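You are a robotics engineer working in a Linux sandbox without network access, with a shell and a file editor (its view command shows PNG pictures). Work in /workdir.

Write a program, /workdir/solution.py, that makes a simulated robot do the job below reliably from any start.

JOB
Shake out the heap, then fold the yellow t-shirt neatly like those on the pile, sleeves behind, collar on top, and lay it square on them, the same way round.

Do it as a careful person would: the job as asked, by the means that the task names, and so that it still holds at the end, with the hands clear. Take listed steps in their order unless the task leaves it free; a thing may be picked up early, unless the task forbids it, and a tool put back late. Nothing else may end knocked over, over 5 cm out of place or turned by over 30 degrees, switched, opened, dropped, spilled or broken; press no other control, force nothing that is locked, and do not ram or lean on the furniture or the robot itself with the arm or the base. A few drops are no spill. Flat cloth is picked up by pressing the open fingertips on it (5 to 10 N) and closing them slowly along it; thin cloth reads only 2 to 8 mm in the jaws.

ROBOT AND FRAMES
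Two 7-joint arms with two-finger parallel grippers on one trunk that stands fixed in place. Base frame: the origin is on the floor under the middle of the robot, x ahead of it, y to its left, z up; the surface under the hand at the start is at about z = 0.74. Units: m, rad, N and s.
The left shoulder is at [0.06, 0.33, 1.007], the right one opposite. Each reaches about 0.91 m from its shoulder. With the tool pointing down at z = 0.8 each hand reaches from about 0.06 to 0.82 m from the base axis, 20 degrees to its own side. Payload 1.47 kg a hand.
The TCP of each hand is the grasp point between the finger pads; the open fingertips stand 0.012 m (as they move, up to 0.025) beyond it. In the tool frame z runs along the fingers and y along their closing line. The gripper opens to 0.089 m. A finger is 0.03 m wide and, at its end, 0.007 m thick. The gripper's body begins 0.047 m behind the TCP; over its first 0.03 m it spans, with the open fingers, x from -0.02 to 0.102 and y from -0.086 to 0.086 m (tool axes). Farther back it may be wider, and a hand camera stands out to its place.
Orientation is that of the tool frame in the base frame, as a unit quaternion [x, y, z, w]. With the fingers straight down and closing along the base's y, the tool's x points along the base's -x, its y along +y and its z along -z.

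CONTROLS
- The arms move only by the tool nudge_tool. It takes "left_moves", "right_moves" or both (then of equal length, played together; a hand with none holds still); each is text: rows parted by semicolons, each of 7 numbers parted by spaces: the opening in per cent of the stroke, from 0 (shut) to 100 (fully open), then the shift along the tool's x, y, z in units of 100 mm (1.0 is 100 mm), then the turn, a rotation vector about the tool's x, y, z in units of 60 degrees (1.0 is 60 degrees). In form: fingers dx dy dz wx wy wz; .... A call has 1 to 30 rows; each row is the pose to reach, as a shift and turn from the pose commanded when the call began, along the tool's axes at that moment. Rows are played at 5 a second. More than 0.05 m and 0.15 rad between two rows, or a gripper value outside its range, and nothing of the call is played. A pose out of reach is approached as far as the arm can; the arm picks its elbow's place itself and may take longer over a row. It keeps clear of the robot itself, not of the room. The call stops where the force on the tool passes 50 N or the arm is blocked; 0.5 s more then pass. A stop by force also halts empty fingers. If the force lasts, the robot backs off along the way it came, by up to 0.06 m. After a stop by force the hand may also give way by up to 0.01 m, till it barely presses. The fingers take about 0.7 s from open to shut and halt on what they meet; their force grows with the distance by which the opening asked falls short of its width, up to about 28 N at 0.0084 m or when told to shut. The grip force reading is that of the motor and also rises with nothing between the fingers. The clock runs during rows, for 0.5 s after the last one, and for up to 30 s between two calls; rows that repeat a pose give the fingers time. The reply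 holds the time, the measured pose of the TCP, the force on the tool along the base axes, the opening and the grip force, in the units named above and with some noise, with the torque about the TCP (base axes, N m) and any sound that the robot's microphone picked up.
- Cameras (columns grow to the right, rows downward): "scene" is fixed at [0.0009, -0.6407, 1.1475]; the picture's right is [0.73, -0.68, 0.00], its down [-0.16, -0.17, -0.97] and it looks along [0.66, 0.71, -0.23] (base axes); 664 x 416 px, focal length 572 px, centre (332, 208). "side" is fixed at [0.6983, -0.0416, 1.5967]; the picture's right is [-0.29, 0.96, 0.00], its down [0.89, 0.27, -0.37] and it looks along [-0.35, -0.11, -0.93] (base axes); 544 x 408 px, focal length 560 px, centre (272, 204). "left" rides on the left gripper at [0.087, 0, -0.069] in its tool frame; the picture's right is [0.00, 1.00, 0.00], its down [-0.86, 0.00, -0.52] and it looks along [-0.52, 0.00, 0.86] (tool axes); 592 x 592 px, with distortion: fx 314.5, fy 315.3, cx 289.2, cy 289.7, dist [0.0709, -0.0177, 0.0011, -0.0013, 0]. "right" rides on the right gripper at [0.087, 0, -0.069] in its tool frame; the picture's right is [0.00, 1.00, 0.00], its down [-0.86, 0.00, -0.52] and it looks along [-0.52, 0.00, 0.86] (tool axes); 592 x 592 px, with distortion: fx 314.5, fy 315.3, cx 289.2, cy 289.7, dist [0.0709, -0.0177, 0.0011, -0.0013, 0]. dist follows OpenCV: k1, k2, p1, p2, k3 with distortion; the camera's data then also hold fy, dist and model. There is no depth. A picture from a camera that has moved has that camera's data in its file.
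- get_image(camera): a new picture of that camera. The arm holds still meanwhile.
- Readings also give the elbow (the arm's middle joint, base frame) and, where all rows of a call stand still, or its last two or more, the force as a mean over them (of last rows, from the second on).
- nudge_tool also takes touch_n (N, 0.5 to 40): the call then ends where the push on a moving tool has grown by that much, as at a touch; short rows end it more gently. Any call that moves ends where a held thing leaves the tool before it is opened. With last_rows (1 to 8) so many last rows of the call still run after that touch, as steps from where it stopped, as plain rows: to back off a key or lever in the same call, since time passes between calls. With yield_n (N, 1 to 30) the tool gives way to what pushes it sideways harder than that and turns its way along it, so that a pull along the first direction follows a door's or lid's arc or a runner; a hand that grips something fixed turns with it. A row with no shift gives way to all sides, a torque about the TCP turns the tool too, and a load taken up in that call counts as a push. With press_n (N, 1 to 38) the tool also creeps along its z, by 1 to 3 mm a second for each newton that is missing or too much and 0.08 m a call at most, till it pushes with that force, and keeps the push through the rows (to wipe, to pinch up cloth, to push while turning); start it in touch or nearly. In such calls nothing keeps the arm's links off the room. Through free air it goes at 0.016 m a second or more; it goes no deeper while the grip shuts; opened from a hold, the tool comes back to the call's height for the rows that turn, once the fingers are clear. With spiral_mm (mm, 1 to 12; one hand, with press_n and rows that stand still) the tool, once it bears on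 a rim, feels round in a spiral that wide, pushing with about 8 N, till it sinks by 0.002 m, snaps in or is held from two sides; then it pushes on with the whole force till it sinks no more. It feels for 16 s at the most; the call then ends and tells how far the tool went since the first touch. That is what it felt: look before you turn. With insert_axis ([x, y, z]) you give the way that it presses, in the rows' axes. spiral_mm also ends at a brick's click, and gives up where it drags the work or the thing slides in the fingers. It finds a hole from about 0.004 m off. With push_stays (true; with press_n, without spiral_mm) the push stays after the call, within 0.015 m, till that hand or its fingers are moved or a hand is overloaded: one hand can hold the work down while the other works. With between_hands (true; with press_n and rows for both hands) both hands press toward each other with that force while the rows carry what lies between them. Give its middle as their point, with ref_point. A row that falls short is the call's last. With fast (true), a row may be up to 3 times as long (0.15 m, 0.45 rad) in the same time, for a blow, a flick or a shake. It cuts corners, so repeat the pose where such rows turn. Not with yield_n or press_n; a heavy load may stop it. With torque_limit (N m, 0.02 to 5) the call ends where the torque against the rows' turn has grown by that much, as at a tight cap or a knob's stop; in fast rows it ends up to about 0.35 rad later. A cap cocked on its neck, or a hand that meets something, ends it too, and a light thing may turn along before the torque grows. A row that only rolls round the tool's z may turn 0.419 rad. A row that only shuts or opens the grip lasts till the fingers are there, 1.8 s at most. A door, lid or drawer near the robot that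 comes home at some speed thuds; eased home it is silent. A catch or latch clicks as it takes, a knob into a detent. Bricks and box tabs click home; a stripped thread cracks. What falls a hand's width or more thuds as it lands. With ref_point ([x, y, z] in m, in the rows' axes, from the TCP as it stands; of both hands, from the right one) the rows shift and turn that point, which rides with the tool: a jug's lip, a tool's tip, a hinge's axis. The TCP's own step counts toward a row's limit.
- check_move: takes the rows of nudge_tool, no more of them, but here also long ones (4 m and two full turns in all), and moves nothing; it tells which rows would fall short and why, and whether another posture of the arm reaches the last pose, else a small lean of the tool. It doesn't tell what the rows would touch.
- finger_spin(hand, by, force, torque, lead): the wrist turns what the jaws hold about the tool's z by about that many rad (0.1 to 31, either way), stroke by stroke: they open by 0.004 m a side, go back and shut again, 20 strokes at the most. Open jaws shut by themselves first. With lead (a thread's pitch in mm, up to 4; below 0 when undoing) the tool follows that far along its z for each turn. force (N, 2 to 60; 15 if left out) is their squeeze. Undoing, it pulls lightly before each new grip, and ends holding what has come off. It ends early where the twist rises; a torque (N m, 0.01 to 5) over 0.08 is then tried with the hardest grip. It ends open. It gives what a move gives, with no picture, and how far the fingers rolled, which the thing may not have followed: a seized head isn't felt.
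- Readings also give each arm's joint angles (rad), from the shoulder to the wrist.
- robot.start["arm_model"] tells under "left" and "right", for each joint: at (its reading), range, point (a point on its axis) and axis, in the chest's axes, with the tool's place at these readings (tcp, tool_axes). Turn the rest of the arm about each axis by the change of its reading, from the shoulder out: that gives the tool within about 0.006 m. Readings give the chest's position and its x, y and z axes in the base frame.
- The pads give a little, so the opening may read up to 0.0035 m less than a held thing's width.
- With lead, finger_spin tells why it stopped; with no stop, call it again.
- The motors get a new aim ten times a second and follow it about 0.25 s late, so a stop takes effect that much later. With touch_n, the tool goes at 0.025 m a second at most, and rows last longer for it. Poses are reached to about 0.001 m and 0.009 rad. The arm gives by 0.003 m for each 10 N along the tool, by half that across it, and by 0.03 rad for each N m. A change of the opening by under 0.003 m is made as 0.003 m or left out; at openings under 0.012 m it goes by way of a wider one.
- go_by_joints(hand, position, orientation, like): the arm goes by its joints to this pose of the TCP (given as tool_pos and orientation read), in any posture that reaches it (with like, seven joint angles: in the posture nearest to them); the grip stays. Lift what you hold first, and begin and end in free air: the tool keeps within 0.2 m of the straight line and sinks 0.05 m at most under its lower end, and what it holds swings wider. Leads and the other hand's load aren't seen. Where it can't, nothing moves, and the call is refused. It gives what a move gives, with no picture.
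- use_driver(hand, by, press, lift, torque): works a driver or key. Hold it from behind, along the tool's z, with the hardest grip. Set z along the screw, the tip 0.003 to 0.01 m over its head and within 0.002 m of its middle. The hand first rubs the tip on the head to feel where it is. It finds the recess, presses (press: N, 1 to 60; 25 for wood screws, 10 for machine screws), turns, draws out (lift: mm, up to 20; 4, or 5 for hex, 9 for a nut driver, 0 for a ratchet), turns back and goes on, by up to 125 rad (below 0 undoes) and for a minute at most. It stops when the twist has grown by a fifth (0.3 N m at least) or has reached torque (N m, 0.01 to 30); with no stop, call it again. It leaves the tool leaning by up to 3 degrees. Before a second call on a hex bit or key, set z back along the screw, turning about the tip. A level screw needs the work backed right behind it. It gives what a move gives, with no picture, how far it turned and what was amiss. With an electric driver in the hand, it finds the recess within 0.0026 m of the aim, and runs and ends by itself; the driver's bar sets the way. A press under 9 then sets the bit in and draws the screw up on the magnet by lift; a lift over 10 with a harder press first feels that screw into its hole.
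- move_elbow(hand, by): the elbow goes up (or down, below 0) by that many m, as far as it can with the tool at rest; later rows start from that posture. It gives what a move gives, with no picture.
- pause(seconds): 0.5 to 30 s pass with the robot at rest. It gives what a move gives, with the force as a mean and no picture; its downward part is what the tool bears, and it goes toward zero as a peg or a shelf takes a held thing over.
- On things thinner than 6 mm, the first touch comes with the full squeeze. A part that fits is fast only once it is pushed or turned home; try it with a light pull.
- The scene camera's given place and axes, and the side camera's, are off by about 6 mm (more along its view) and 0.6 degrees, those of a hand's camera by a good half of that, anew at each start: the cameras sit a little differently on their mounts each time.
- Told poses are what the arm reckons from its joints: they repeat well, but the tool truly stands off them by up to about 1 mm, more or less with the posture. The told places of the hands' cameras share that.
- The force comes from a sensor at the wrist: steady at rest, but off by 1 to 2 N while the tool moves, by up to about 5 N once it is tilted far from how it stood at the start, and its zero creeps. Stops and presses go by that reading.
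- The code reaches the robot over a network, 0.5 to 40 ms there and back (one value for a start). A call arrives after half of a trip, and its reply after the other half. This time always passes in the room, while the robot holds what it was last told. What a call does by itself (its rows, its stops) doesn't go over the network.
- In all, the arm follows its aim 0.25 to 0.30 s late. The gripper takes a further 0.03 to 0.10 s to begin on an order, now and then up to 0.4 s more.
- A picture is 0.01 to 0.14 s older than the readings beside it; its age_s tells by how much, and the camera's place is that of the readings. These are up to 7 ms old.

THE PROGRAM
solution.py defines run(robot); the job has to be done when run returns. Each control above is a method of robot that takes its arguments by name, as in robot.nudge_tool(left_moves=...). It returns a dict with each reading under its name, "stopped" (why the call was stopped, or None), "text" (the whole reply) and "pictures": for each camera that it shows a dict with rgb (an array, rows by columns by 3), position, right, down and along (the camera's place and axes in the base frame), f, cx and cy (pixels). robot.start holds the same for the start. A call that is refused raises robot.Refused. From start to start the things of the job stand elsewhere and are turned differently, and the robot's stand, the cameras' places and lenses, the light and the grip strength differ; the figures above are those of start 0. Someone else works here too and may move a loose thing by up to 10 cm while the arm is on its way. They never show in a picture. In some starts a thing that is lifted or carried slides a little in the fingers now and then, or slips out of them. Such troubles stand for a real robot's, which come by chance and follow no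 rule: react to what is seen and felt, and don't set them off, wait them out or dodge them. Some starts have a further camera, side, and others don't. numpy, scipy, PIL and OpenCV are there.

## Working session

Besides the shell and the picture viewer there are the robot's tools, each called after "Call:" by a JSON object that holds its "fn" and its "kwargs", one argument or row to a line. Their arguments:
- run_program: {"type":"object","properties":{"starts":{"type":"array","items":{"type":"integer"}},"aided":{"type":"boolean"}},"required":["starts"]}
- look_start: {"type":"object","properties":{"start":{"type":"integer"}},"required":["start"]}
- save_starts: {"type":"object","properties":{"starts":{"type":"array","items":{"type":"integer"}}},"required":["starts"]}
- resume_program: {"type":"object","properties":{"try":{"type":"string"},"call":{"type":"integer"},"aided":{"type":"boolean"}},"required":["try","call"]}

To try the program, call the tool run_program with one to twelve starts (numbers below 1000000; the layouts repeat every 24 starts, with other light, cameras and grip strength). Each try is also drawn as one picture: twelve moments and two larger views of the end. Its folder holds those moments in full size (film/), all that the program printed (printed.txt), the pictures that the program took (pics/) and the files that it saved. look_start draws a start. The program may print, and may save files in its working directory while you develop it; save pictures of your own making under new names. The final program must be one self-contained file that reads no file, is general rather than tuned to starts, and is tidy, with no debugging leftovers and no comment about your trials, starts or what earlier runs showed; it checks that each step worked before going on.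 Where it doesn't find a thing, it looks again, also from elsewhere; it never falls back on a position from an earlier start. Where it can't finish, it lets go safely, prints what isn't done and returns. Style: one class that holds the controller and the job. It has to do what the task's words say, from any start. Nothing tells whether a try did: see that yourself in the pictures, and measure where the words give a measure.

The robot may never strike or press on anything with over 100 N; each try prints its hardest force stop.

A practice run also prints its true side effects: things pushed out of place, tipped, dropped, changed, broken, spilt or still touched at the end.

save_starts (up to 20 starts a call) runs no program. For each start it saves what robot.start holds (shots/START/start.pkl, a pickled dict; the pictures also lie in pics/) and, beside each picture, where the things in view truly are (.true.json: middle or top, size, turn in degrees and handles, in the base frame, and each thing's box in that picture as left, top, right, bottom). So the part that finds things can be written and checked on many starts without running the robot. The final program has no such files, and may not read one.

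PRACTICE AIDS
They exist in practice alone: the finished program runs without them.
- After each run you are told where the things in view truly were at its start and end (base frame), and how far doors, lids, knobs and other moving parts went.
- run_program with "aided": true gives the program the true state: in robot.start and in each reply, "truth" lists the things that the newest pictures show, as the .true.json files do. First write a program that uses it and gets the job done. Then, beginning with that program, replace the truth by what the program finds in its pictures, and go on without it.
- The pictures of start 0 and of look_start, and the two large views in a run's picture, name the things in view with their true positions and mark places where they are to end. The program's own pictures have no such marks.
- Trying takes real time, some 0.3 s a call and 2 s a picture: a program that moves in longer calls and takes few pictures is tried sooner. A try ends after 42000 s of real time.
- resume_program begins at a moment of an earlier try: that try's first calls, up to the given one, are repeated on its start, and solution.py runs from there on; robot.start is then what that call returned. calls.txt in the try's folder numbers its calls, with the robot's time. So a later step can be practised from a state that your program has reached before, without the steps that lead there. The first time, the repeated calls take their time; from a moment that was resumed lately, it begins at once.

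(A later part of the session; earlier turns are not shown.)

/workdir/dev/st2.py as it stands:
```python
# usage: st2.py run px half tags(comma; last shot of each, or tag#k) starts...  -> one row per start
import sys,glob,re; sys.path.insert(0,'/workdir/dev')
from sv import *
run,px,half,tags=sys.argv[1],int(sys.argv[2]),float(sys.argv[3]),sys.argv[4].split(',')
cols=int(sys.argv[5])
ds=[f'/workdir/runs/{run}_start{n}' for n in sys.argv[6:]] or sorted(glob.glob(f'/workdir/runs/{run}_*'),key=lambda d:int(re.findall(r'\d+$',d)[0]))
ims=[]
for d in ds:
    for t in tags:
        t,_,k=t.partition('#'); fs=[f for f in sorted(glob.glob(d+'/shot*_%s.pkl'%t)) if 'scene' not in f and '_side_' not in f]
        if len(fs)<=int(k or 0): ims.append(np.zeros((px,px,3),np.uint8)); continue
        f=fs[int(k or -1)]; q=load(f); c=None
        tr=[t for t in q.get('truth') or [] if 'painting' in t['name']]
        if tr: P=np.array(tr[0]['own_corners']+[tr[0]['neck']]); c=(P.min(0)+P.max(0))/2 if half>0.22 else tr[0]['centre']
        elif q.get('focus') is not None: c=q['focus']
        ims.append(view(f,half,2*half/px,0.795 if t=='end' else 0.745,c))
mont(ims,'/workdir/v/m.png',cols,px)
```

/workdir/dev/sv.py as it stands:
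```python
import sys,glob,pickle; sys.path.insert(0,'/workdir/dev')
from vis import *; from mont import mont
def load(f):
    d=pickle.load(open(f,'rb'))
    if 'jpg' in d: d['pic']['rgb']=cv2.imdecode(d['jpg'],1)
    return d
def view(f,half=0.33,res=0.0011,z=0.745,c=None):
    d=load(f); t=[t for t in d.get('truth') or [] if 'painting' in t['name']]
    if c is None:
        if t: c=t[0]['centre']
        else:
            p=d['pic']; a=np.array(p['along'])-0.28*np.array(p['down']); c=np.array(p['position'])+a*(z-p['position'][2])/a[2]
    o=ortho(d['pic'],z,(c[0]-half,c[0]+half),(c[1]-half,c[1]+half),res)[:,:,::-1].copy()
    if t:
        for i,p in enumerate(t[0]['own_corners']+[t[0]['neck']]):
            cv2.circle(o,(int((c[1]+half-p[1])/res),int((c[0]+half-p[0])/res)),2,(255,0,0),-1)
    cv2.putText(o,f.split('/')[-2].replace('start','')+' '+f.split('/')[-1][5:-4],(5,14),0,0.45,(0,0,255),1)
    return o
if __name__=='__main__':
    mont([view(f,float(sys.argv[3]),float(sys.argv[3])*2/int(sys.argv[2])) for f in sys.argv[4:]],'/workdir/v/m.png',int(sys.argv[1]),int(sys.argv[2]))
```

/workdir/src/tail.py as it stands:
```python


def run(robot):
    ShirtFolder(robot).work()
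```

```bash
cd /workdir; python3 dev/st2.py 015 250 0.23 'side1,half,turned,end,slid' 5 24 25 26 27 29 34 && cp v/m.png v/a.png; python3 dev/st2.py 015 250 0.23 'side1,half,turned,end,slid' 5 36 37 38 44 43 32 && cp v/m.png v/b.png; grep -h ">>" runs/015_*/log.txt | cut -c1-200 | sed 's/^\[[^]]*\]//' | sort | uniq -c | sort -rn | head -20
```

```text
     18    >> refused go_by_joints right it found no way there; nothing moved
      5    >> stopped in row 3 (left hand): the held thing left the tool; the commanded pose is now the measured one
      4    >> right hand out of reach, approached as far as the arm can: row 1 (row 1: the arm is stretched; short by 0.0 m and 0.0 rad)
      3    >> stopped in row 8 (left hand): the force on the tool changed by as much as was asked; the commanded pose now lies on the row's line, as far along as the tool got
      2    >> stopped in row 7 (left hand): the force on the tool changed by as much as was asked; the commanded pose now lies on the row's line, as far along as the tool got
      2    >> stopped in row 6 (right hand): the force on the tool changed by as much as was asked; the commanded pose now lies on the row's line, as far along as the tool got
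      2    >> stopped in row 6 (left hand): the force on the tool changed by as much as was asked; the commanded pose now lies on the row's line, as far along as the tool got
      2    >> right hand out of reach, approached as far as the arm can: row 3 (row 3: the arm is stretched; short by 0.0 m and 0.0 rad)
      2    >> right hand out of reach, approached as far as the arm can: row 2 (row 2: the arm is stretched; short by 0.002 m and 0.0 rad)
      1    >> stopped in row 7 (right hand): the force on the tool changed by as much as was asked; the commanded pose now lies on the row's line, as far along as the tool got
      1    >> stopped in row 18 (right hand): the held thing left the tool; the commanded pose is now the measured one
      1    >> stopped in row 12 (left hand): the force on the tool changed by as much as was asked; the commanded pose now lies on the row's line, as far along as the tool got
      1    >> stopped in row 11 (left hand): the force on the tool changed by as much as was asked; the commanded pose now lies on the row's line, as far along as the tool got
      1    >> right hand out of reach, approached as far as the arm can: row 3 (row 3: the arm is stretched; short by 0.001 m and 0.0 rad)
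```

View /workdir/v/a.png

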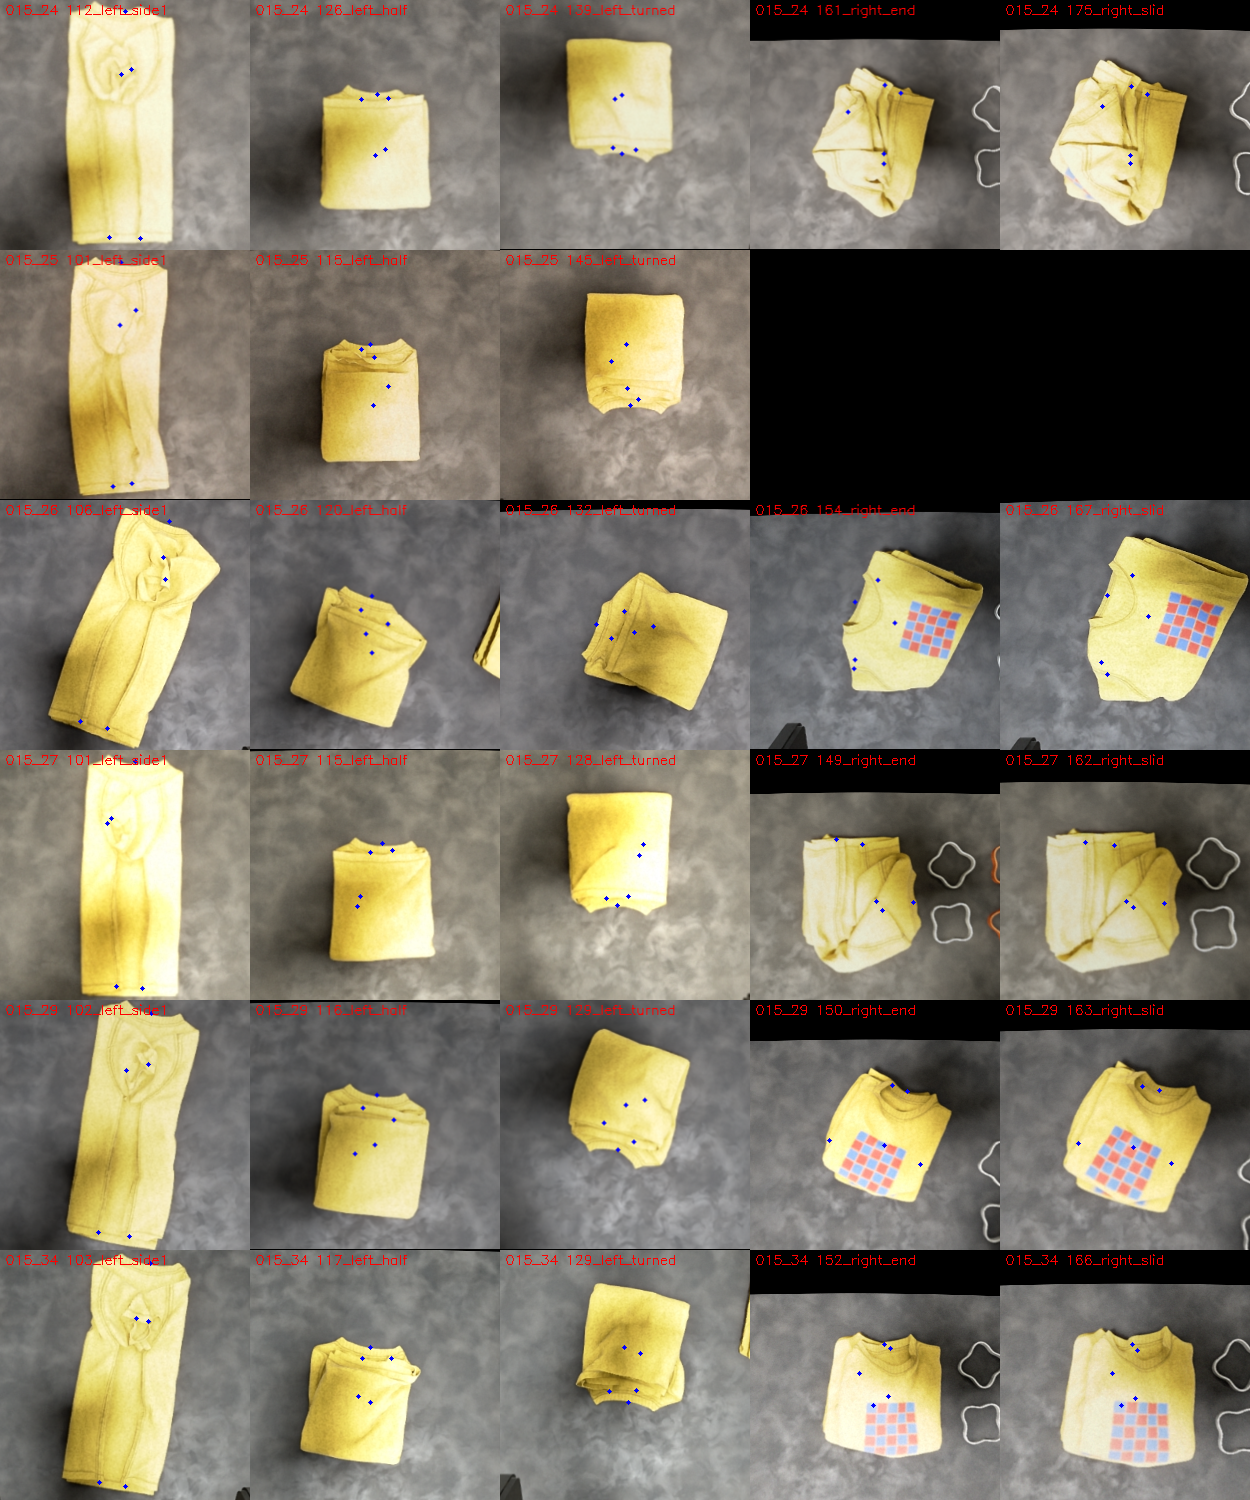

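View /workdir/v/b.png

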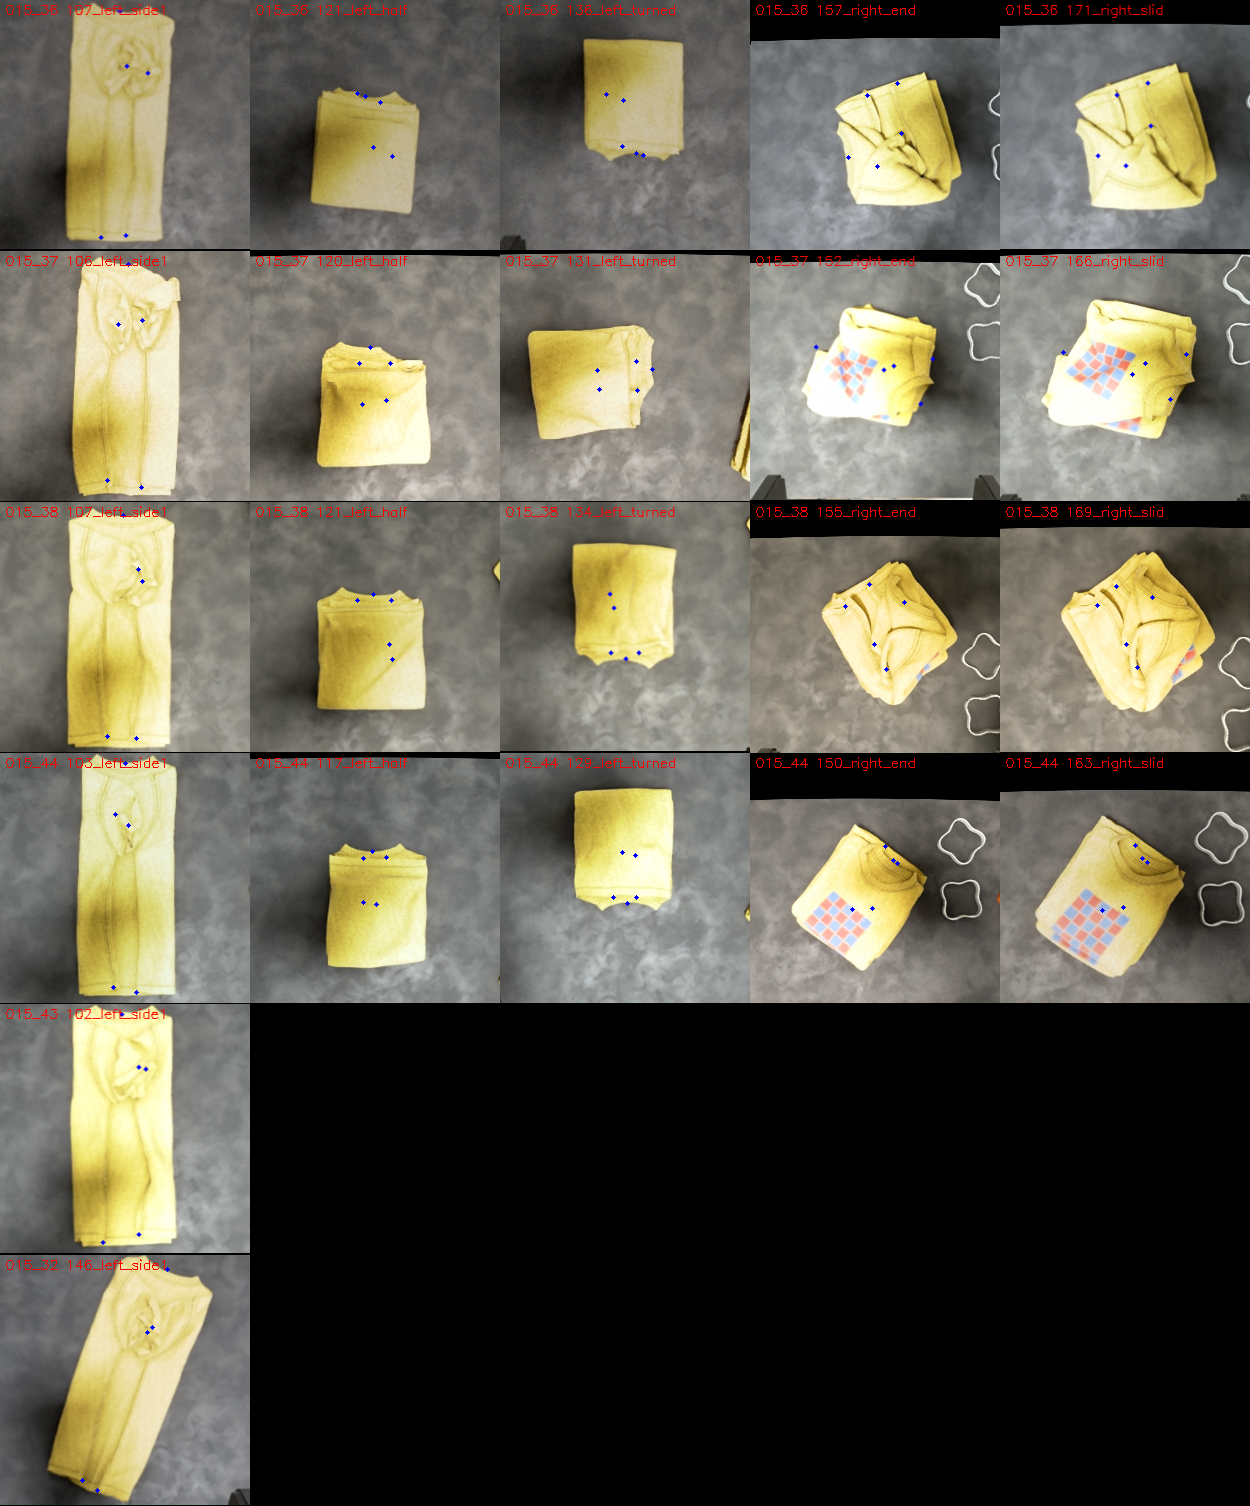

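```bash
cd /workdir; for n in 24 27 36 38 25 44 34 29; do echo == $n $(grep -m1 layout runs/015_start$n/log.txt | grep -o "'catch.*"); awk '/pic right pile/{f=1} f' runs/015_start$n/log.txt | sed 's/q([^)]*)//g; s/np.float64//g' | grep -A3 -B1 "nudge 1[0-3] {'press_n': 7\|nudge 9 {'press_n': 7" | cut -c1-170 | head -3;  grep "ends" runs/015_start$n/log.txt | sed 's/np.float64//g' | cut -c1-100; grep "pic left turned" runs/015_start$n/log.txt | tail -1 | cut -c1-190;  grep "pic right end\|pic right slid" runs/015_start$n/log.txt | cut -c112-270; done
```

```text
== 24 'catch': 0.032, 'tilt': 0.2, 'low': 0.2, 'slide': 4}
[150 264.2|2899]   . nudge 4 {'press_n': 7} L[0.563 0.141 0.771] F[-2.3, 5.4, 6.3] g0.0525/1  R[0.548 0.009 0.770] F[-3.0, -6.0, 6.2] g0.0528/2 
[151 267.5|3006]   . nudge 11 {'press_n': 7} L[0.586 0.139 0.773] F[-2.1, 4.0, 6.1] g0.0066/11  R[0.571 0.007 0.772] F[-2.7, -5.6, 6.8] g0.0046/28 
[152 270.1|3097]   . nudge 10  L[0.695 0.123 1.032] F[-0.1, 1.7, 0.1] g0.0049/28  R[0.679 -0.004 1.030] F[0.8, -2.6, -0.9] g0.0038/28 
  print: ends [(0.203), (0.222)] 0.228
[139 248.4|2742]   pic left turned [0.559 0.090 0.744 0.555 0.046 0.744 0.649 0.086 0.765 0.655 0.072 0.751] [0.548 0.073 0.742] 0.26 0.78 [0.564 0.159 0.555 -0.021 0.743 -0.017 0.750 0.166]
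[0.696 -0.268 0.814] 0.27 0.85 [0.515 -0.353 0.722 -0.430 0.779 -0.287 0.608 -0.205] [0.646 -0.321 0.771 -99.000] [0.656 -0.324 0.750 -101.000]
 [0.709 -0.284 0.814] 0.26 0.845 [0.517 -0.352 0.723 -0.430 0.780 -0.288 0.609 -0.204] [0.646 -0.321 0.771 -99.000] [0.656 -0.324 0.750 -101.000]
== 27 'catch': 0.025, 'tilt': 0.2, 'low': 0.2, 'slide': 6}
[138 243.0|2802]   . nudge 4 {'press_n': 7} L[0.528 0.289 0.770] F[-2.5, 4.8, 7.3] g0.0451/1  R[0.522 0.156 0.771] F[-2.6, -5.8, 5.7] g0.0448/1 
[139 245.6|2893]   . nudge 10 {'press_n': 7} L[0.547 0.289 0.771] F[-0.9, 5.2, 7.2] g0.0040/4  R[0.542 0.157 0.772] F[-2.4, -4.6, 6.3] g0.0035/21 
[140 248.4|2970]   . nudge 11  L[0.659 0.280 1.044] F[0.1, -0.1, -0.8] g0.0035/3  R[0.650 0.147 1.041] F[0.0, 1.3, -1.5] g0.0032/22 
  print: ends [(0.21600000000000003), (0.221)] 0.224
[128 228.0|2700]   pic left turned [0.538 0.243 0.744 0.542 0.202 0.744 0.618 0.182 0.754 0.637 0.175 0.745] [0.526 0.223 0.742] 0.26 0.777 [0.541 0.307 0.532 0.135 0.729 0.129 0.728 0.314]
[0.634 -0.278 0.801] 0.3 0.839 [0.536 -0.109 0.553 -0.273 0.758 -0.247 0.751 -0.073] [0.655 -0.157 0.771 -93.000] [0.665 -0.158 0.750 -96.000]
 [0.636 -0.282 0.796] 0.29 0.84 [0.555 -0.085 0.554 -0.272 0.758 -0.250 0.751 -0.073] [0.655 -0.158 0.771 -93.000] [0.665 -0.158 0.750 -96.000]
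== 36 'catch': 0.025, 'tilt': 0.2, 'low': 0.14, 'slide': 4}
[146 260.7|2812]   . nudge 4 {'press_n': 7} L[0.552 0.034 0.771] F[-1.9, 5.3, 4.9] g0.0456/1  R[0.542 -0.098 0.769] F[-2.7, -5.8, 7.2] g0.0456/2 
[147 263.5|2915]   . nudge 10 {'press_n': 7} L[0.573 0.031 0.772] F[-1.8, 5.1, 7.4] g0.0045/27  R[0.563 -0.099 0.770] F[-1.0, -4.3, 6.0] g0.0045/28 
[148 266.1|2980]   . nudge 10  L[0.682 0.023 1.041] F[3.0, 4.0, 0.0] g0.0045/28  R[0.674 -0.107 1.043] F[-1.7, -4.1, -0.6] g0.0039/28 
  print: ends [(0.21150000000000002), (0.2215)] 0.223
[136 243.9|2688]   pic left turned [0.562 -0.015 0.744 0.544 -0.054 0.744 0.646 -0.017 0.768 0.658 0.013 0.751] [0.548 -0.041 0.744] 0.26 0.779 [0.564 0.053 0.557 -0.126 0.749 -0.121 0.754 0
[0.599 -0.336 0.797] 0.28 0.844 [0.515 -0.354 0.538 -0.522 0.761 -0.480 0.695 -0.312] [0.642 -0.446 0.771 -73.000] [0.651 -0.435 0.750 -76.000]
 [0.600 -0.336 0.797] 0.28 0.837 [0.529 -0.344 0.538 -0.523 0.762 -0.482 0.696 -0.312] [0.642 -0.446 0.771 -73.000] [0.651 -0.435 0.750 -76.000]
== 38 'catch': 0.032, 'tilt': 0.2, 'low': 0.14, 'slide': 6}
[144 254.6|2885]   . nudge 4 {'press_n': 7} L[0.559 0.256 0.771] F[-1.8, 4.5, 6.2] g0.0525/2  R[0.553 0.123 0.770] F[-3.2, -5.7, 7.2] g0.0528/2 
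[145 257.9|2993]   . nudge 11 {'press_n': 7} L[0.583 0.256 0.772] F[-1.4, 4.6, 6.5] g0.0047/4  R[0.577 0.124 0.770] F[-3.1, -4.4, 6.7] g0.0068/9 
[146 261.4|3074]   . nudge 10  L[0.691 0.247 1.040] F[0.2, 0.3, -0.5] g0.0047/4  R[0.680 0.117 1.039] F[0.0, 0.0, -0.3] g0.0039/28 
  print: ends [(0.218), (0.22499999999999998)] 0.23199999999999998
[134 238.5|2761]   pic left turned [0.563 0.215 0.745 0.564 0.165 0.744 0.646 0.210 0.756 0.672 0.217 0.752] [0.553 0.188 0.742] 0.27 0.779 [0.562 0.269 0.561 0.100 0.749 0.095 0.758 0.277]
[0.818 -0.203 0.805] 0.26 0.848 [0.628 -0.173 0.747 -0.293 0.889 -0.185 0.797 -0.047] [0.762 -0.161 0.771 -61.000] [0.768 -0.157 0.750 -64.000]
 [0.836 -0.204 0.803] 0.25 0.847 [0.639 -0.178 0.753 -0.297 0.896 -0.184 0.802 -0.057] [0.762 -0.161 0.771 -61.000] [0.768 -0.157 0.750 -64.000]
== 25 'catch': 0.025, 'tilt': 0.2, 'low': 0.2, 'slide': 6}
[138 243.3|2829]   . nudge 4 {'press_n': 7} L[0.523 0.277 0.770] F[-2.2, 1.7, 6.2] g0.0454/1  R[0.532 0.145 0.771] F[-1.6, -5.4, 5.0] g0.0448/1 
[139 246.4|2934]   . nudge 10 {'press_n': 7} L[0.545 0.278 0.771] F[-1.3, 3.5, 7.1] g0.0000/20  R[0.552 0.148 0.771] F[-2.1, -4.4, 5.5] g0.0051/5 
[140 248.2|2979]   . nudge 4  L[0.543 0.278 0.816] F[0.3, 3.1, -0.6] g0.0282/0  R[0.552 0.147 0.816] F[-0.1, -4.2, 0.4] g0.0282/0 
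  print: ends [(0.221), (0.21400000000000002)] 0.222
  print: ends [(0.218), (0.21300000000000002)] 0.222
[145 254.7|2991]   pic left turned [0.560 0.222 0.745 0.540 0.202 0.743 0.610 0.251 0.754 0.641 0.224 0.753] [0.530 0.216 0.742] 0.25 0.777 [0.538 0.294 0.542 0.128 0.733 0.134 0.733 0.297]
== 44 'catch': 0.032, 'tilt': 0.2, 'low': 0.14, 'slide': 6}
[139 248.6|2830]   . nudge 4 {'press_n': 7} L[0.545 0.160 0.770] F[-2.5, 4.6, 6.7] g0.0520/2  R[0.535 0.028 0.770] F[-3.1, -7.1, 6.3] g0.0520/2 
[140 251.4|2923]   . nudge 11 {'press_n': 7} L[0.568 0.158 0.772] F[-2.2, 4.6, 6.0] g0.0088/14  R[0.559 0.028 0.772] F[-2.5, -5.0, 5.8] g0.0044/20 
[141 254.1|3001]   . nudge 10  L[0.680 0.147 1.037] F[-1.9, 4.9, -0.5] g0.0072/10  R[0.672 0.017 1.036] F[1.8, -4.7, -0.7] g0.0040/28 
  print: ends [(0.21400000000000002), (0.221)] 0.224
[129 231.8|2702]   pic left turned [0.550 0.108 0.744 0.550 0.067 0.744 0.632 0.092 0.766 0.627 0.068 0.755] [0.539 0.083 0.742] 0.25 0.782 [0.551 0.174 0.547 0.006 0.739 0.008 0.732 0.177]
[0.611 -0.318 0.791] 0.27 0.821 [0.415 -0.267 0.581 -0.381 0.682 -0.248 0.521 -0.131] [0.544 -0.257 0.771 -123.000] [0.552 -0.255 0.750 -126.000]
 [0.620 -0.321 0.791] 0.26 0.821 [0.426 -0.283 0.592 -0.387 0.688 -0.249 0.524 -0.141] [0.544 -0.257 0.771 -123.000] [0.552 -0.255 0.750 -126.000]
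== 34 'catch': 0.025, 'tilt': 0.2, 'low': 0.14, 'slide': 4}
[141 257.1|3037]   . nudge 4 {'press_n': 7} L[0.433 0.377 0.769] F[-2.8, 2.4, 6.0] g0.0448/2  R[0.427 0.248 0.771] F[-1.8, -6.3, 5.2] g0.0445/0 
[142 260.2|3121]   . nudge 10 {'press_n': 7} L[0.454 0.376 0.768] F[-0.2, 5.0, 1.3] g0.0026/28  R[0.448 0.247 0.769] F[-1.0, -6.0, 4.2] g0.0038/28 
[143 263.6|3209]   . nudge 10  L[0.561 0.363 1.047] F[-0.1, -0.1, -0.3] g0.0026/28  R[0.552 0.239 1.042] F[-0.5, -0.1, 0.2] g0.0035/28 
  print: ends [(0.21850000000000003), (0.21450000000000002)] 0.22100000000000003
[129 239.4|2866]   pic left turned [0.453 0.350 0.749 0.455 0.301 0.744 0.522 0.294 0.769 0.533 0.322 0.754] [0.433 0.316 0.742] 0.26 0.778 [0.434 0.216 0.611 0.201 0.648 0.369 0.466 0.405]
.693 -0.016 0.801] 0.25 0.834 [0.512 0.067 0.497 -0.118 0.685 -0.115 0.701 0.030] [0.602 0.000 0.771 -100.000] [0.612 -0.002 0.750 -102.000]
[0.700 -0.023 0.798] 0.26 0.827 [0.520 0.064 0.498 -0.119 0.690 -0.117 0.713 0.019] [0.602 0.000 0.771 -100.000] [0.612 -0.002 0.750 -102.000]
== 29 'catch': 0.032, 'tilt': 0.2, 'low': 0.14, 'slide': 6}
[139 253.9|2972]   . nudge 4 {'press_n': 7} L[0.560 0.262 0.770] F[-2.4, 3.3, 7.6] g0.0525/2  R[0.510 0.139 0.771] F[-3.1, -4.6, 5.8] g0.0525/1 
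[140 257.2|3063]   . nudge 11 {'press_n': 7} L[0.583 0.254 0.771] F[-1.2, 5.0, 7.5] g0.0066/9  R[0.532 0.132 0.769] F[-3.4, -3.0, 4.8] g0.0035/4 
[141 259.9|3134]   . nudge 10  L[0.684 0.208 1.035] F[0.9, 3.0, 0.7] g0.0049/28  R[0.636 0.086 1.035] F[-0.7, -2.7, -1.5] g0.0032/4 
  print: ends [(0.20700000000000002), (0.224)] 0.224
[129 237.7|2868]   pic left turned [0.584 0.216 0.749 0.550 0.162 0.745 0.617 0.177 0.761 0.628 0.142 0.759] [0.536 0.191 0.742] 0.26 0.782 [0.509 0.115 0.695 0.062 0.751 0.223 0.565 0.271]
[0.800 -0.217 0.783] 0.27 0.826 [0.617 -0.227 0.764 -0.297 0.846 -0.148 0.670 -0.057] [0.713 -0.182 0.771 -107.000] [0.723 -0.180 0.750 -110.000]
 [0.807 -0.223 0.783] 0.27 0.828 [0.624 -0.233 0.773 -0.305 0.847 -0.150 0.665 -0.059] [0.713 -0.182 0.771 -107.000] [0.723 -0.180 0.750 -110.000]
```

```bash
cd /workdir; ls; ls src dev runs; wc -l src/*.py; cat dev/build.sh; cat dev/e9.py
```

```text
__pycache__
dev
pics
runs
shots
solution.py
src
start0
v
dev:
base.py
build.sh
devbase.py
e1.py
e2.py
e3.py
e4.py
e5.py
e6.py
e7.py
e8.py
e9.py
fake.py
hang.py
job_old.py
keys.txt
kin.py
lay.py
mock.py
mont.py
o1.py
p1.py
p2.py
p3.py
pl.py
pt.py
q1.py
q2.py
q3.py
st.py
st2.py
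sv.py
t1.py
t2.py
t3.py
vis.py

runs:
003_start0
004_start0
005_start0
005_start11
005_start7
006_start0
006_start1
006_start10
006_start12
006_start4
006_start8
007_start0
008_start0
008_start1
008_start10
008_start12
008_start4
008_start8
009_start0
009_start1
009_start12
009_start13
009_start14
009_start16
009_start2
009_start20
009_start3
009_start5
009_start8
009_start9
010_start0
010_start1
010_start10
010_start12
010_start13
010_start14
010_start2
010_start3
010_start4
010_start5
010_start8
010_start9
011_start0
011_start12
011_start4
011_start8
012_start0
012_start1
012_start10
012_start12
012_start13
012_start14
012_start2
012_start3
012_start4
012_start5
012_start8
012_start9
013_start0
013_start1
013_start10
013_start12
013_start13
013_start14
013_start2
013_start3
013_start4
013_start5
013_start8
013_start9
014_start0
014_start12
014_start5
014_start8
015_start24
015_start25
015_start26
015_start27
015_start29
015_start32
015_start34
015_start36
015_start37
015_start38
015_start43
015_start44

src:
head.py
job.py
motion.py
see.py
tail.py
   51 src/head.py
  363 src/job.py
  158 src/motion.py
  221 src/see.py
    4 src/tail.py
  797 total
#!/bin/bash
cd /workdir
parts="src/head.py src/motion.py src/see.py src/job.py"
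if [ -z "$1" ]; then cat $parts src/tail.py > solution.py; else cat $parts dev/devbase.py dev/$1.py > solution.py
[ -f dev/keys.txt ] || (cd dev; python3 -c "from lay import L; print({n:d['key'] for n,d in L.items()})" > keys.txt)
python3 - <<'F'
s=open('solution.py').read().replace('@KEYS@',open('dev/keys.txt').read().strip()); open('solution.py','w').write(s)
F
fi
python3 -m py_compile solution.py
KEYS=@KEYS@
ORDER=[0,1,2,3,5,8,10,12,13,14,19,20]
class Dev(ShirtFolder):
    def hook(s):
        s.robot.tag='hang'; s.robot.get_image(camera='scene')
    def work(s):
        k=s.robot.start['left_tool_pos']; n=min(KEYS,key=lambda n:np.linalg.norm(np.array(KEYS[n])-k)); i=ORDER.index(n) if n in ORDER else n%12
        s.P=dict(splay=0.1,fling=0.45,sleeve=0.72,swing=[1.0,0.8][i%2],short=0.012,press=[7.5,9][i//2%2],phase=[0,np.pi/2][i//6],catch=[0.025,0.032][i//3%2],tilt=[0.2,0.2,0.08][i%3],low=[0.14,0.2][i%2],slide=[4,6,8][i%3])
        print('layout',n,s.P)
        s.robot.tag='over'; heap=s.survey(); print(s.near_edge,s.left_edge,s.pile,s.area)
        s.robot.tag='calr'; s.calibrate('right',s.pile.centre,1.2,s.pile_top); s.look_at_pile(); print(s.camera_error,s.pile)
        for attempt in range(3):
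            s.robot.tag='heap'; m=s.look(heap-[0.02,0],1.2,0.3)
            if s.shake_by_corners(m): break
        s.robot.tag='cal'; s.calibrate('left',s.in_frame(s.area,0.2),1.3,TABLE+0.005); print(s.camera_error)
        for attempt in range(4):
            s.robot.tag='lay1'; m=s.look(); hem=s.find_hem(m)
            if hem is None: s.shake_by_corners(m); continue
            hem=s.square_up(m,hem,0.03,0.14); print(hem)
            if s.shake_by_hem(m,hem): break
        s.robot.tag='lay2'; s.mask=m=s.look(); shirt=s.square_up(m,s.find_hem(m),0.05,0.22); print(shirt)
        s.fold_sides(shirt)
        for attempt in range(3):
            strip=s.square_up(s.mask,shirt,0.03,0.37); print(strip)
            if s.fold_half(strip): break
            s.mask=s.look()
        else: return
        s.robot.tag='half'; s.mask=m=s.look(s.in_frame(strip,0.28),1.25,0.4); packet=s.find_packet(m,strip.up); print(packet)
        s.goal=goal=s.turning_place(); print('goal',goal)
        for attempt in range(5):
            if packet.up@goal.up>-0.88: s.spin(packet,goal)
            else:
                s.robot.tag='pile'; s.look_at_pile(); print(s.pile)
                if s.stack(packet): break
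            s.robot.tag='turned'; s.mask=m=s.look(goal.origin-[0.02,0],1.25,0.3); packet=s.find_packet(m,-goal.up); print(packet)
        s.robot.tag='end'; s.view_from('right',s.pile.centre,1.2,0.25,0.8); s.robot.get_image(camera='scene')
        s.slide(s.pile.centre,s.pile.centre+[0.02,-0.02],0.1,s.P['slide'])
        s.robot.tag='slid'; s.view_from('right',s.pile.centre,1.2,0.25,0.8)
```

```bash
cd /workdir; cat src/head.py src/motion.py
```

```text
"""Shake out a t-shirt, fold it like those on the pile and lay it square on them."""
import itertools
from types import SimpleNamespace

import cv2
import numpy as np
from scipy.spatial.transform import Rotation

HANDS = ('left', 'right')
SIDE = {'left': 1.0, 'right': -1.0}
SHOULDER = {'left': np.array([0.06, 0.33, 1.007]), 'right': np.array([0.06, -0.33, 1.007])}
UP = np.array([0.0, 0.0, 1.0])
TABLE = 0.74
TIP = 0.0245            # from the TCP to the ends of the nearly shut fingers
WRIST = 0.272           # from the fingertips back to the wrist
WRIST_OFFSET = 0.076    # the wrist joint stands this far beside the tool's axis
ARM = 0.635             # the greatest distance from shoulder to wrist that is used
ROLL = 2.5              # the greatest turn of the hand from its camera facing away from the shoulder
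STROKE = 0.00089        # the gap for each per cent of opening
HOVER = 0.87
QUICK = 0.6
CELL = 0.002            # plan views: the size of a cell and the corner of cell (0, 0)
ORIGIN = np.array([0.0, -1.0])
GRID = (560, 1000)
FAR_EDGE = 1.0
# The path of a fold: the share of the way and the height as a share of its length.
ARC = ((0.08, 0.08), (0.28, 0.23), (0.5, 0.28), (0.75, 0.19), (0.93, 0.05), (1.0, 0.0))
# The part of a hand's picture that the open gripper leaves free, in shares of width and height.
WINDOW = [(0.003, 0.003), (0.997, 0.003), (0.997, 0.74), (0.76, 0.545), (0.65, 0.545), (0.65, 0.85),
          (0.33, 0.85), (0.33, 0.545), (0.22, 0.545), (0.003, 0.74)]


class ShirtFolder:
    """Controller and job.

    A hand's pose is an array [x, y, z, yaw, lean x, lean y, opening]: the place of the
    fingertips, the bearing (rad) of the side that carries the camera, the way and the angle
    by which the fingers lean from straight down, and the opening in per cent.
    """

    def __init__(self, robot):
        self.robot = robot
        self.reading = robot.start
        self.near_edge, self.left_edge = 0.0, 1.0
        self.pile, self.pile_top = None, TABLE + 0.042
        self.camera_error = dict.fromkeys(HANDS, 0j)
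        self.aim = {}
        for hand in HANDS:
            gap = self.reading[hand + '_finger_gap']
            self.aim[hand] = self.measured(hand, 0.0 if gap < 0.012 else min(100.0, gap / 0.00088))

    # ---- geometry ----

    @staticmethod
    def heading(angle):
        return np.array([np.cos(angle), np.sin(angle)])

    @staticmethod
    def bearing(vector):
        return float(np.arctan2(vector[1], vector[0]))

    @staticmethod
    def unit(vector):
        return np.asarray(vector, float) / max(np.linalg.norm(vector), 1e-9)

    @staticmethod
    def across(vector):
        """The vector turned a quarter to the left."""
        return np.array([-vector[1], vector[0]])

    @staticmethod
    def wrap(angle):
        return (angle + np.pi) % (2 * np.pi) - np.pi

    @staticmethod
    def attitude(pose):
        return (Rotation.from_rotvec([pose[5], -pose[4], 0.0]) * Rotation.from_rotvec(UP * pose[3])
                * Rotation.from_quat([1, 0, 0, 0]))

    def outward(self, hand, place):
        return self.unit(np.asarray(place[:2]) - SHOULDER[hand][:2])

    @staticmethod
    def stretch(hand, poses):
        """The distance from shoulder to wrist at a pose, or at each of several."""
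        angle = np.linalg.norm(poses[..., 4:6], axis=-1, keepdims=True)
        fingers = np.concatenate([np.sinc(angle / np.pi) * poses[..., 4:6], -np.cos(angle)], -1)
        span = poses[..., :3] - WRIST * fingers - SHOULDER[hand]
        along = (span * fingers).sum(-1)
        return np.hypot(along, np.linalg.norm(span - along[..., None] * fingers, axis=-1) - WRIST_OFFSET)

    def within_reach(self, hand, pose):
        """The pose, leaning outward as the arm needs it to get there, and drawn in where that won't do."""
        if self.stretch(hand, pose) <= ARM:
            return pose
        out = self.outward(hand, pose)
        for _ in range(6):
            poses = pose + np.outer(np.arange(0, 1.5, 0.005), np.r_[0, 0, 0, 0, out, 0])
            stretch = self.stretch(hand, poses)
            enough = np.argmax(np.r_[(stretch[:-1] <= ARM) | (np.diff(stretch) > -0.0002), True])
            if stretch[enough] <= ARM + 0.0005:
                break
            pose = pose - np.r_[(stretch[enough] - ARM) * out, 0, 0, 0, 0, 0]
        return poses[enough]

    def pose(self, hand, place, z, yaw=None, lean=(0.0, 0.0), opening=None):
        """A pose, with its yaw kept to what the last joint can take."""
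        out = self.bearing(self.outward(hand, place))
        yaw = out + np.clip((self.aim[hand][3] if yaw is None else yaw) - out, -ROLL, ROLL)
        if opening is None:
            opening = self.aim[hand][6]
        return np.array([place[0], place[1], z, yaw, lean[0], lean[1], opening], float)

    def measured(self, hand, opening):
        turn = Rotation.from_quat(self.reading[hand + '_orientation'])
        fingers = turn.apply(UP)
        tip = np.array(self.reading[hand + '_tool_pos']) + TIP * fingers
        lean = self.unit(fingers[:2]) * np.arccos(np.clip(-fingers[2], -1, 1))
        camera = (Rotation.from_rotvec([-lean[1], lean[0], 0.0]) * turn).apply([1, 0, 0])
        rough = self.bearing(self.outward(hand, tip)) + SIDE[hand] * self.reading[hand + '_joint angles'][6]
        return np.r_[tip, rough + self.wrap(self.bearing(camera) - rough), lean, opening]

    # ---- motion ----

    def play(self, rows, **options):
        """Play a list of poses for each hand; False where the robot did not get through."""
        count = len(next(iter(rows.values())))
        done = 0
        while done < count:
            turns = [max(abs(poses[i][3] - self.aim[hand][3]) for hand, poses in rows.items())
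                     for i in range(done, min(done + 30, count))]
            end = done + max(1, len(list(itertools.takewhile(lambda turn: turn < 2.8, turns))))
            moves = {hand + '_moves': self.spell(hand, poses[done:end]) for hand, poses in rows.items()}
            self.reading = self.robot.nudge_tool(**moves, **options)
            cut = bool(self.reading['stopped']) or 'short by' in self.reading['text']
            for hand, poses in rows.items():
                seen = self.measured(hand, poses[end - 1][6])
                settled = np.linalg.norm(seen[:3] - poses[end - 1][:3]) < 0.0025
                self.aim[hand] = seen if cut or settled or 'press_n' in options else poses[end - 1].copy()
            if cut:
                return False
            done = end
        return True

    def spell(self, hand, poses):
        """Poses as rows of nudge_tool."""
        start = self.attitude(self.aim[hand])
        origin = self.aim[hand][:3] - start.apply(UP * TIP)
        rows = []
        for pose in poses:
            turn = self.attitude(pose)
            shift = start.inv().apply(pose[:3] - turn.apply(UP * TIP) - origin) / 0.1
            twist = (start.inv() * turn).as_rotvec() / (np.pi / 3)
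            rows.append(' '.join(f'{value:.4f}' for value in (np.clip(pose[6], 0, 100), *shift, *twist)))
        return '; '.join(rows)

    def move(self, ways, speed=0.22, dwell=0, **options):
        """Move the hands together through their waypoints, at a speed in m/s."""
        fast = speed > 0.24
        turn_step = 0.4 if fast else 0.135
        ways = {hand: [way] if isinstance(way, np.ndarray) else way for hand, way in ways.items()}
        last = {hand: self.aim[hand] for hand in ways}
        rows = {hand: [] for hand in ways}
        for index in range(max(len(way) for way in ways.values())):
            goal = {hand: self.within_reach(hand, way[min(index, len(way) - 1)]) for hand, way in ways.items()}
            legs = {hand: np.array([last[hand]] + [self.within_reach(hand, pose) for pose in
                                                   np.linspace(last[hand], goal[hand], 21)[1:]]) for hand in ways}
            steps = np.max([self.step_sizes(leg, speed / 5, turn_step) for leg in legs.values()], axis=0)
            progress = np.r_[0, np.cumsum(steps + 1e-6)]
            marks = np.linspace(0, progress[-1], int(np.ceil(progress[-1])) + 1)[1:]
            for hand, leg in legs.items():
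                rows[hand] += list(np.array([np.interp(marks, progress, column) for column in leg.T]).T)
            last = goal
        rows = {hand: poses + poses[-1:] * dwell for hand, poses in rows.items()}
        return self.play(rows, **({'fast': True} if fast else {}), **options)

    @staticmethod
    def step_sizes(poses, shift, turn):
        """The steps between these poses, as shares of what a row may do."""
        steps = np.diff(poses, axis=0)
        turns = np.linalg.norm(steps[:, 3:6], axis=1) + 0.4 * np.linalg.norm(poses[1:, 4:6], axis=1) * np.minimum(
            np.abs(steps[:, 3]), np.linalg.norm(steps[:, 4:6], axis=1))
        return np.maximum(np.linalg.norm(steps[:, :3], axis=1) / shift, turns / turn)

    def swing(self, hand, pose):
        """Take an arm by its joints through free air to a pose, with its elbow up."""
        pose = self.within_reach(hand, pose)
        turn = self.attitude(pose)
        out = self.bearing(self.outward(hand, pose[:3] - turn.apply(UP * WRIST)))
        like = [-SIDE[hand] * out, 0.3, 0.0, 1.8, 0.0, 1.1, SIDE[hand] * (pose[3] - out)]
        try:
            self.reading = self.robot.go_by_joints(hand=hand, position=(pose[:3] - turn.apply(UP * TIP)).tolist(),
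                                                   orientation=turn.as_quat().tolist(), like=[float(angle) for angle in like])
        except self.robot.Refused:
            return
        self.aim[hand] = self.measured(hand, self.aim[hand][6])

    def shifted(self, hand, shift=(0.0, 0.0, 0.0), opening=None):
        pose = self.aim[hand].copy()
        pose[:3] += shift
        if opening is not None:
            pose[6] = opening
        return pose

    def viewpoint(self, hand, place, height, lean, yaw=0.0):
        """The pose that has the hand's camera over a place, with the fingers out of the way."""
        pose = self.pose(hand, place, height, yaw, lean * self.heading(yaw), 100.0)
        pose[:3] -= self.attitude(pose).apply([0.087, 0.0, -0.069 - TIP])
        return pose
```

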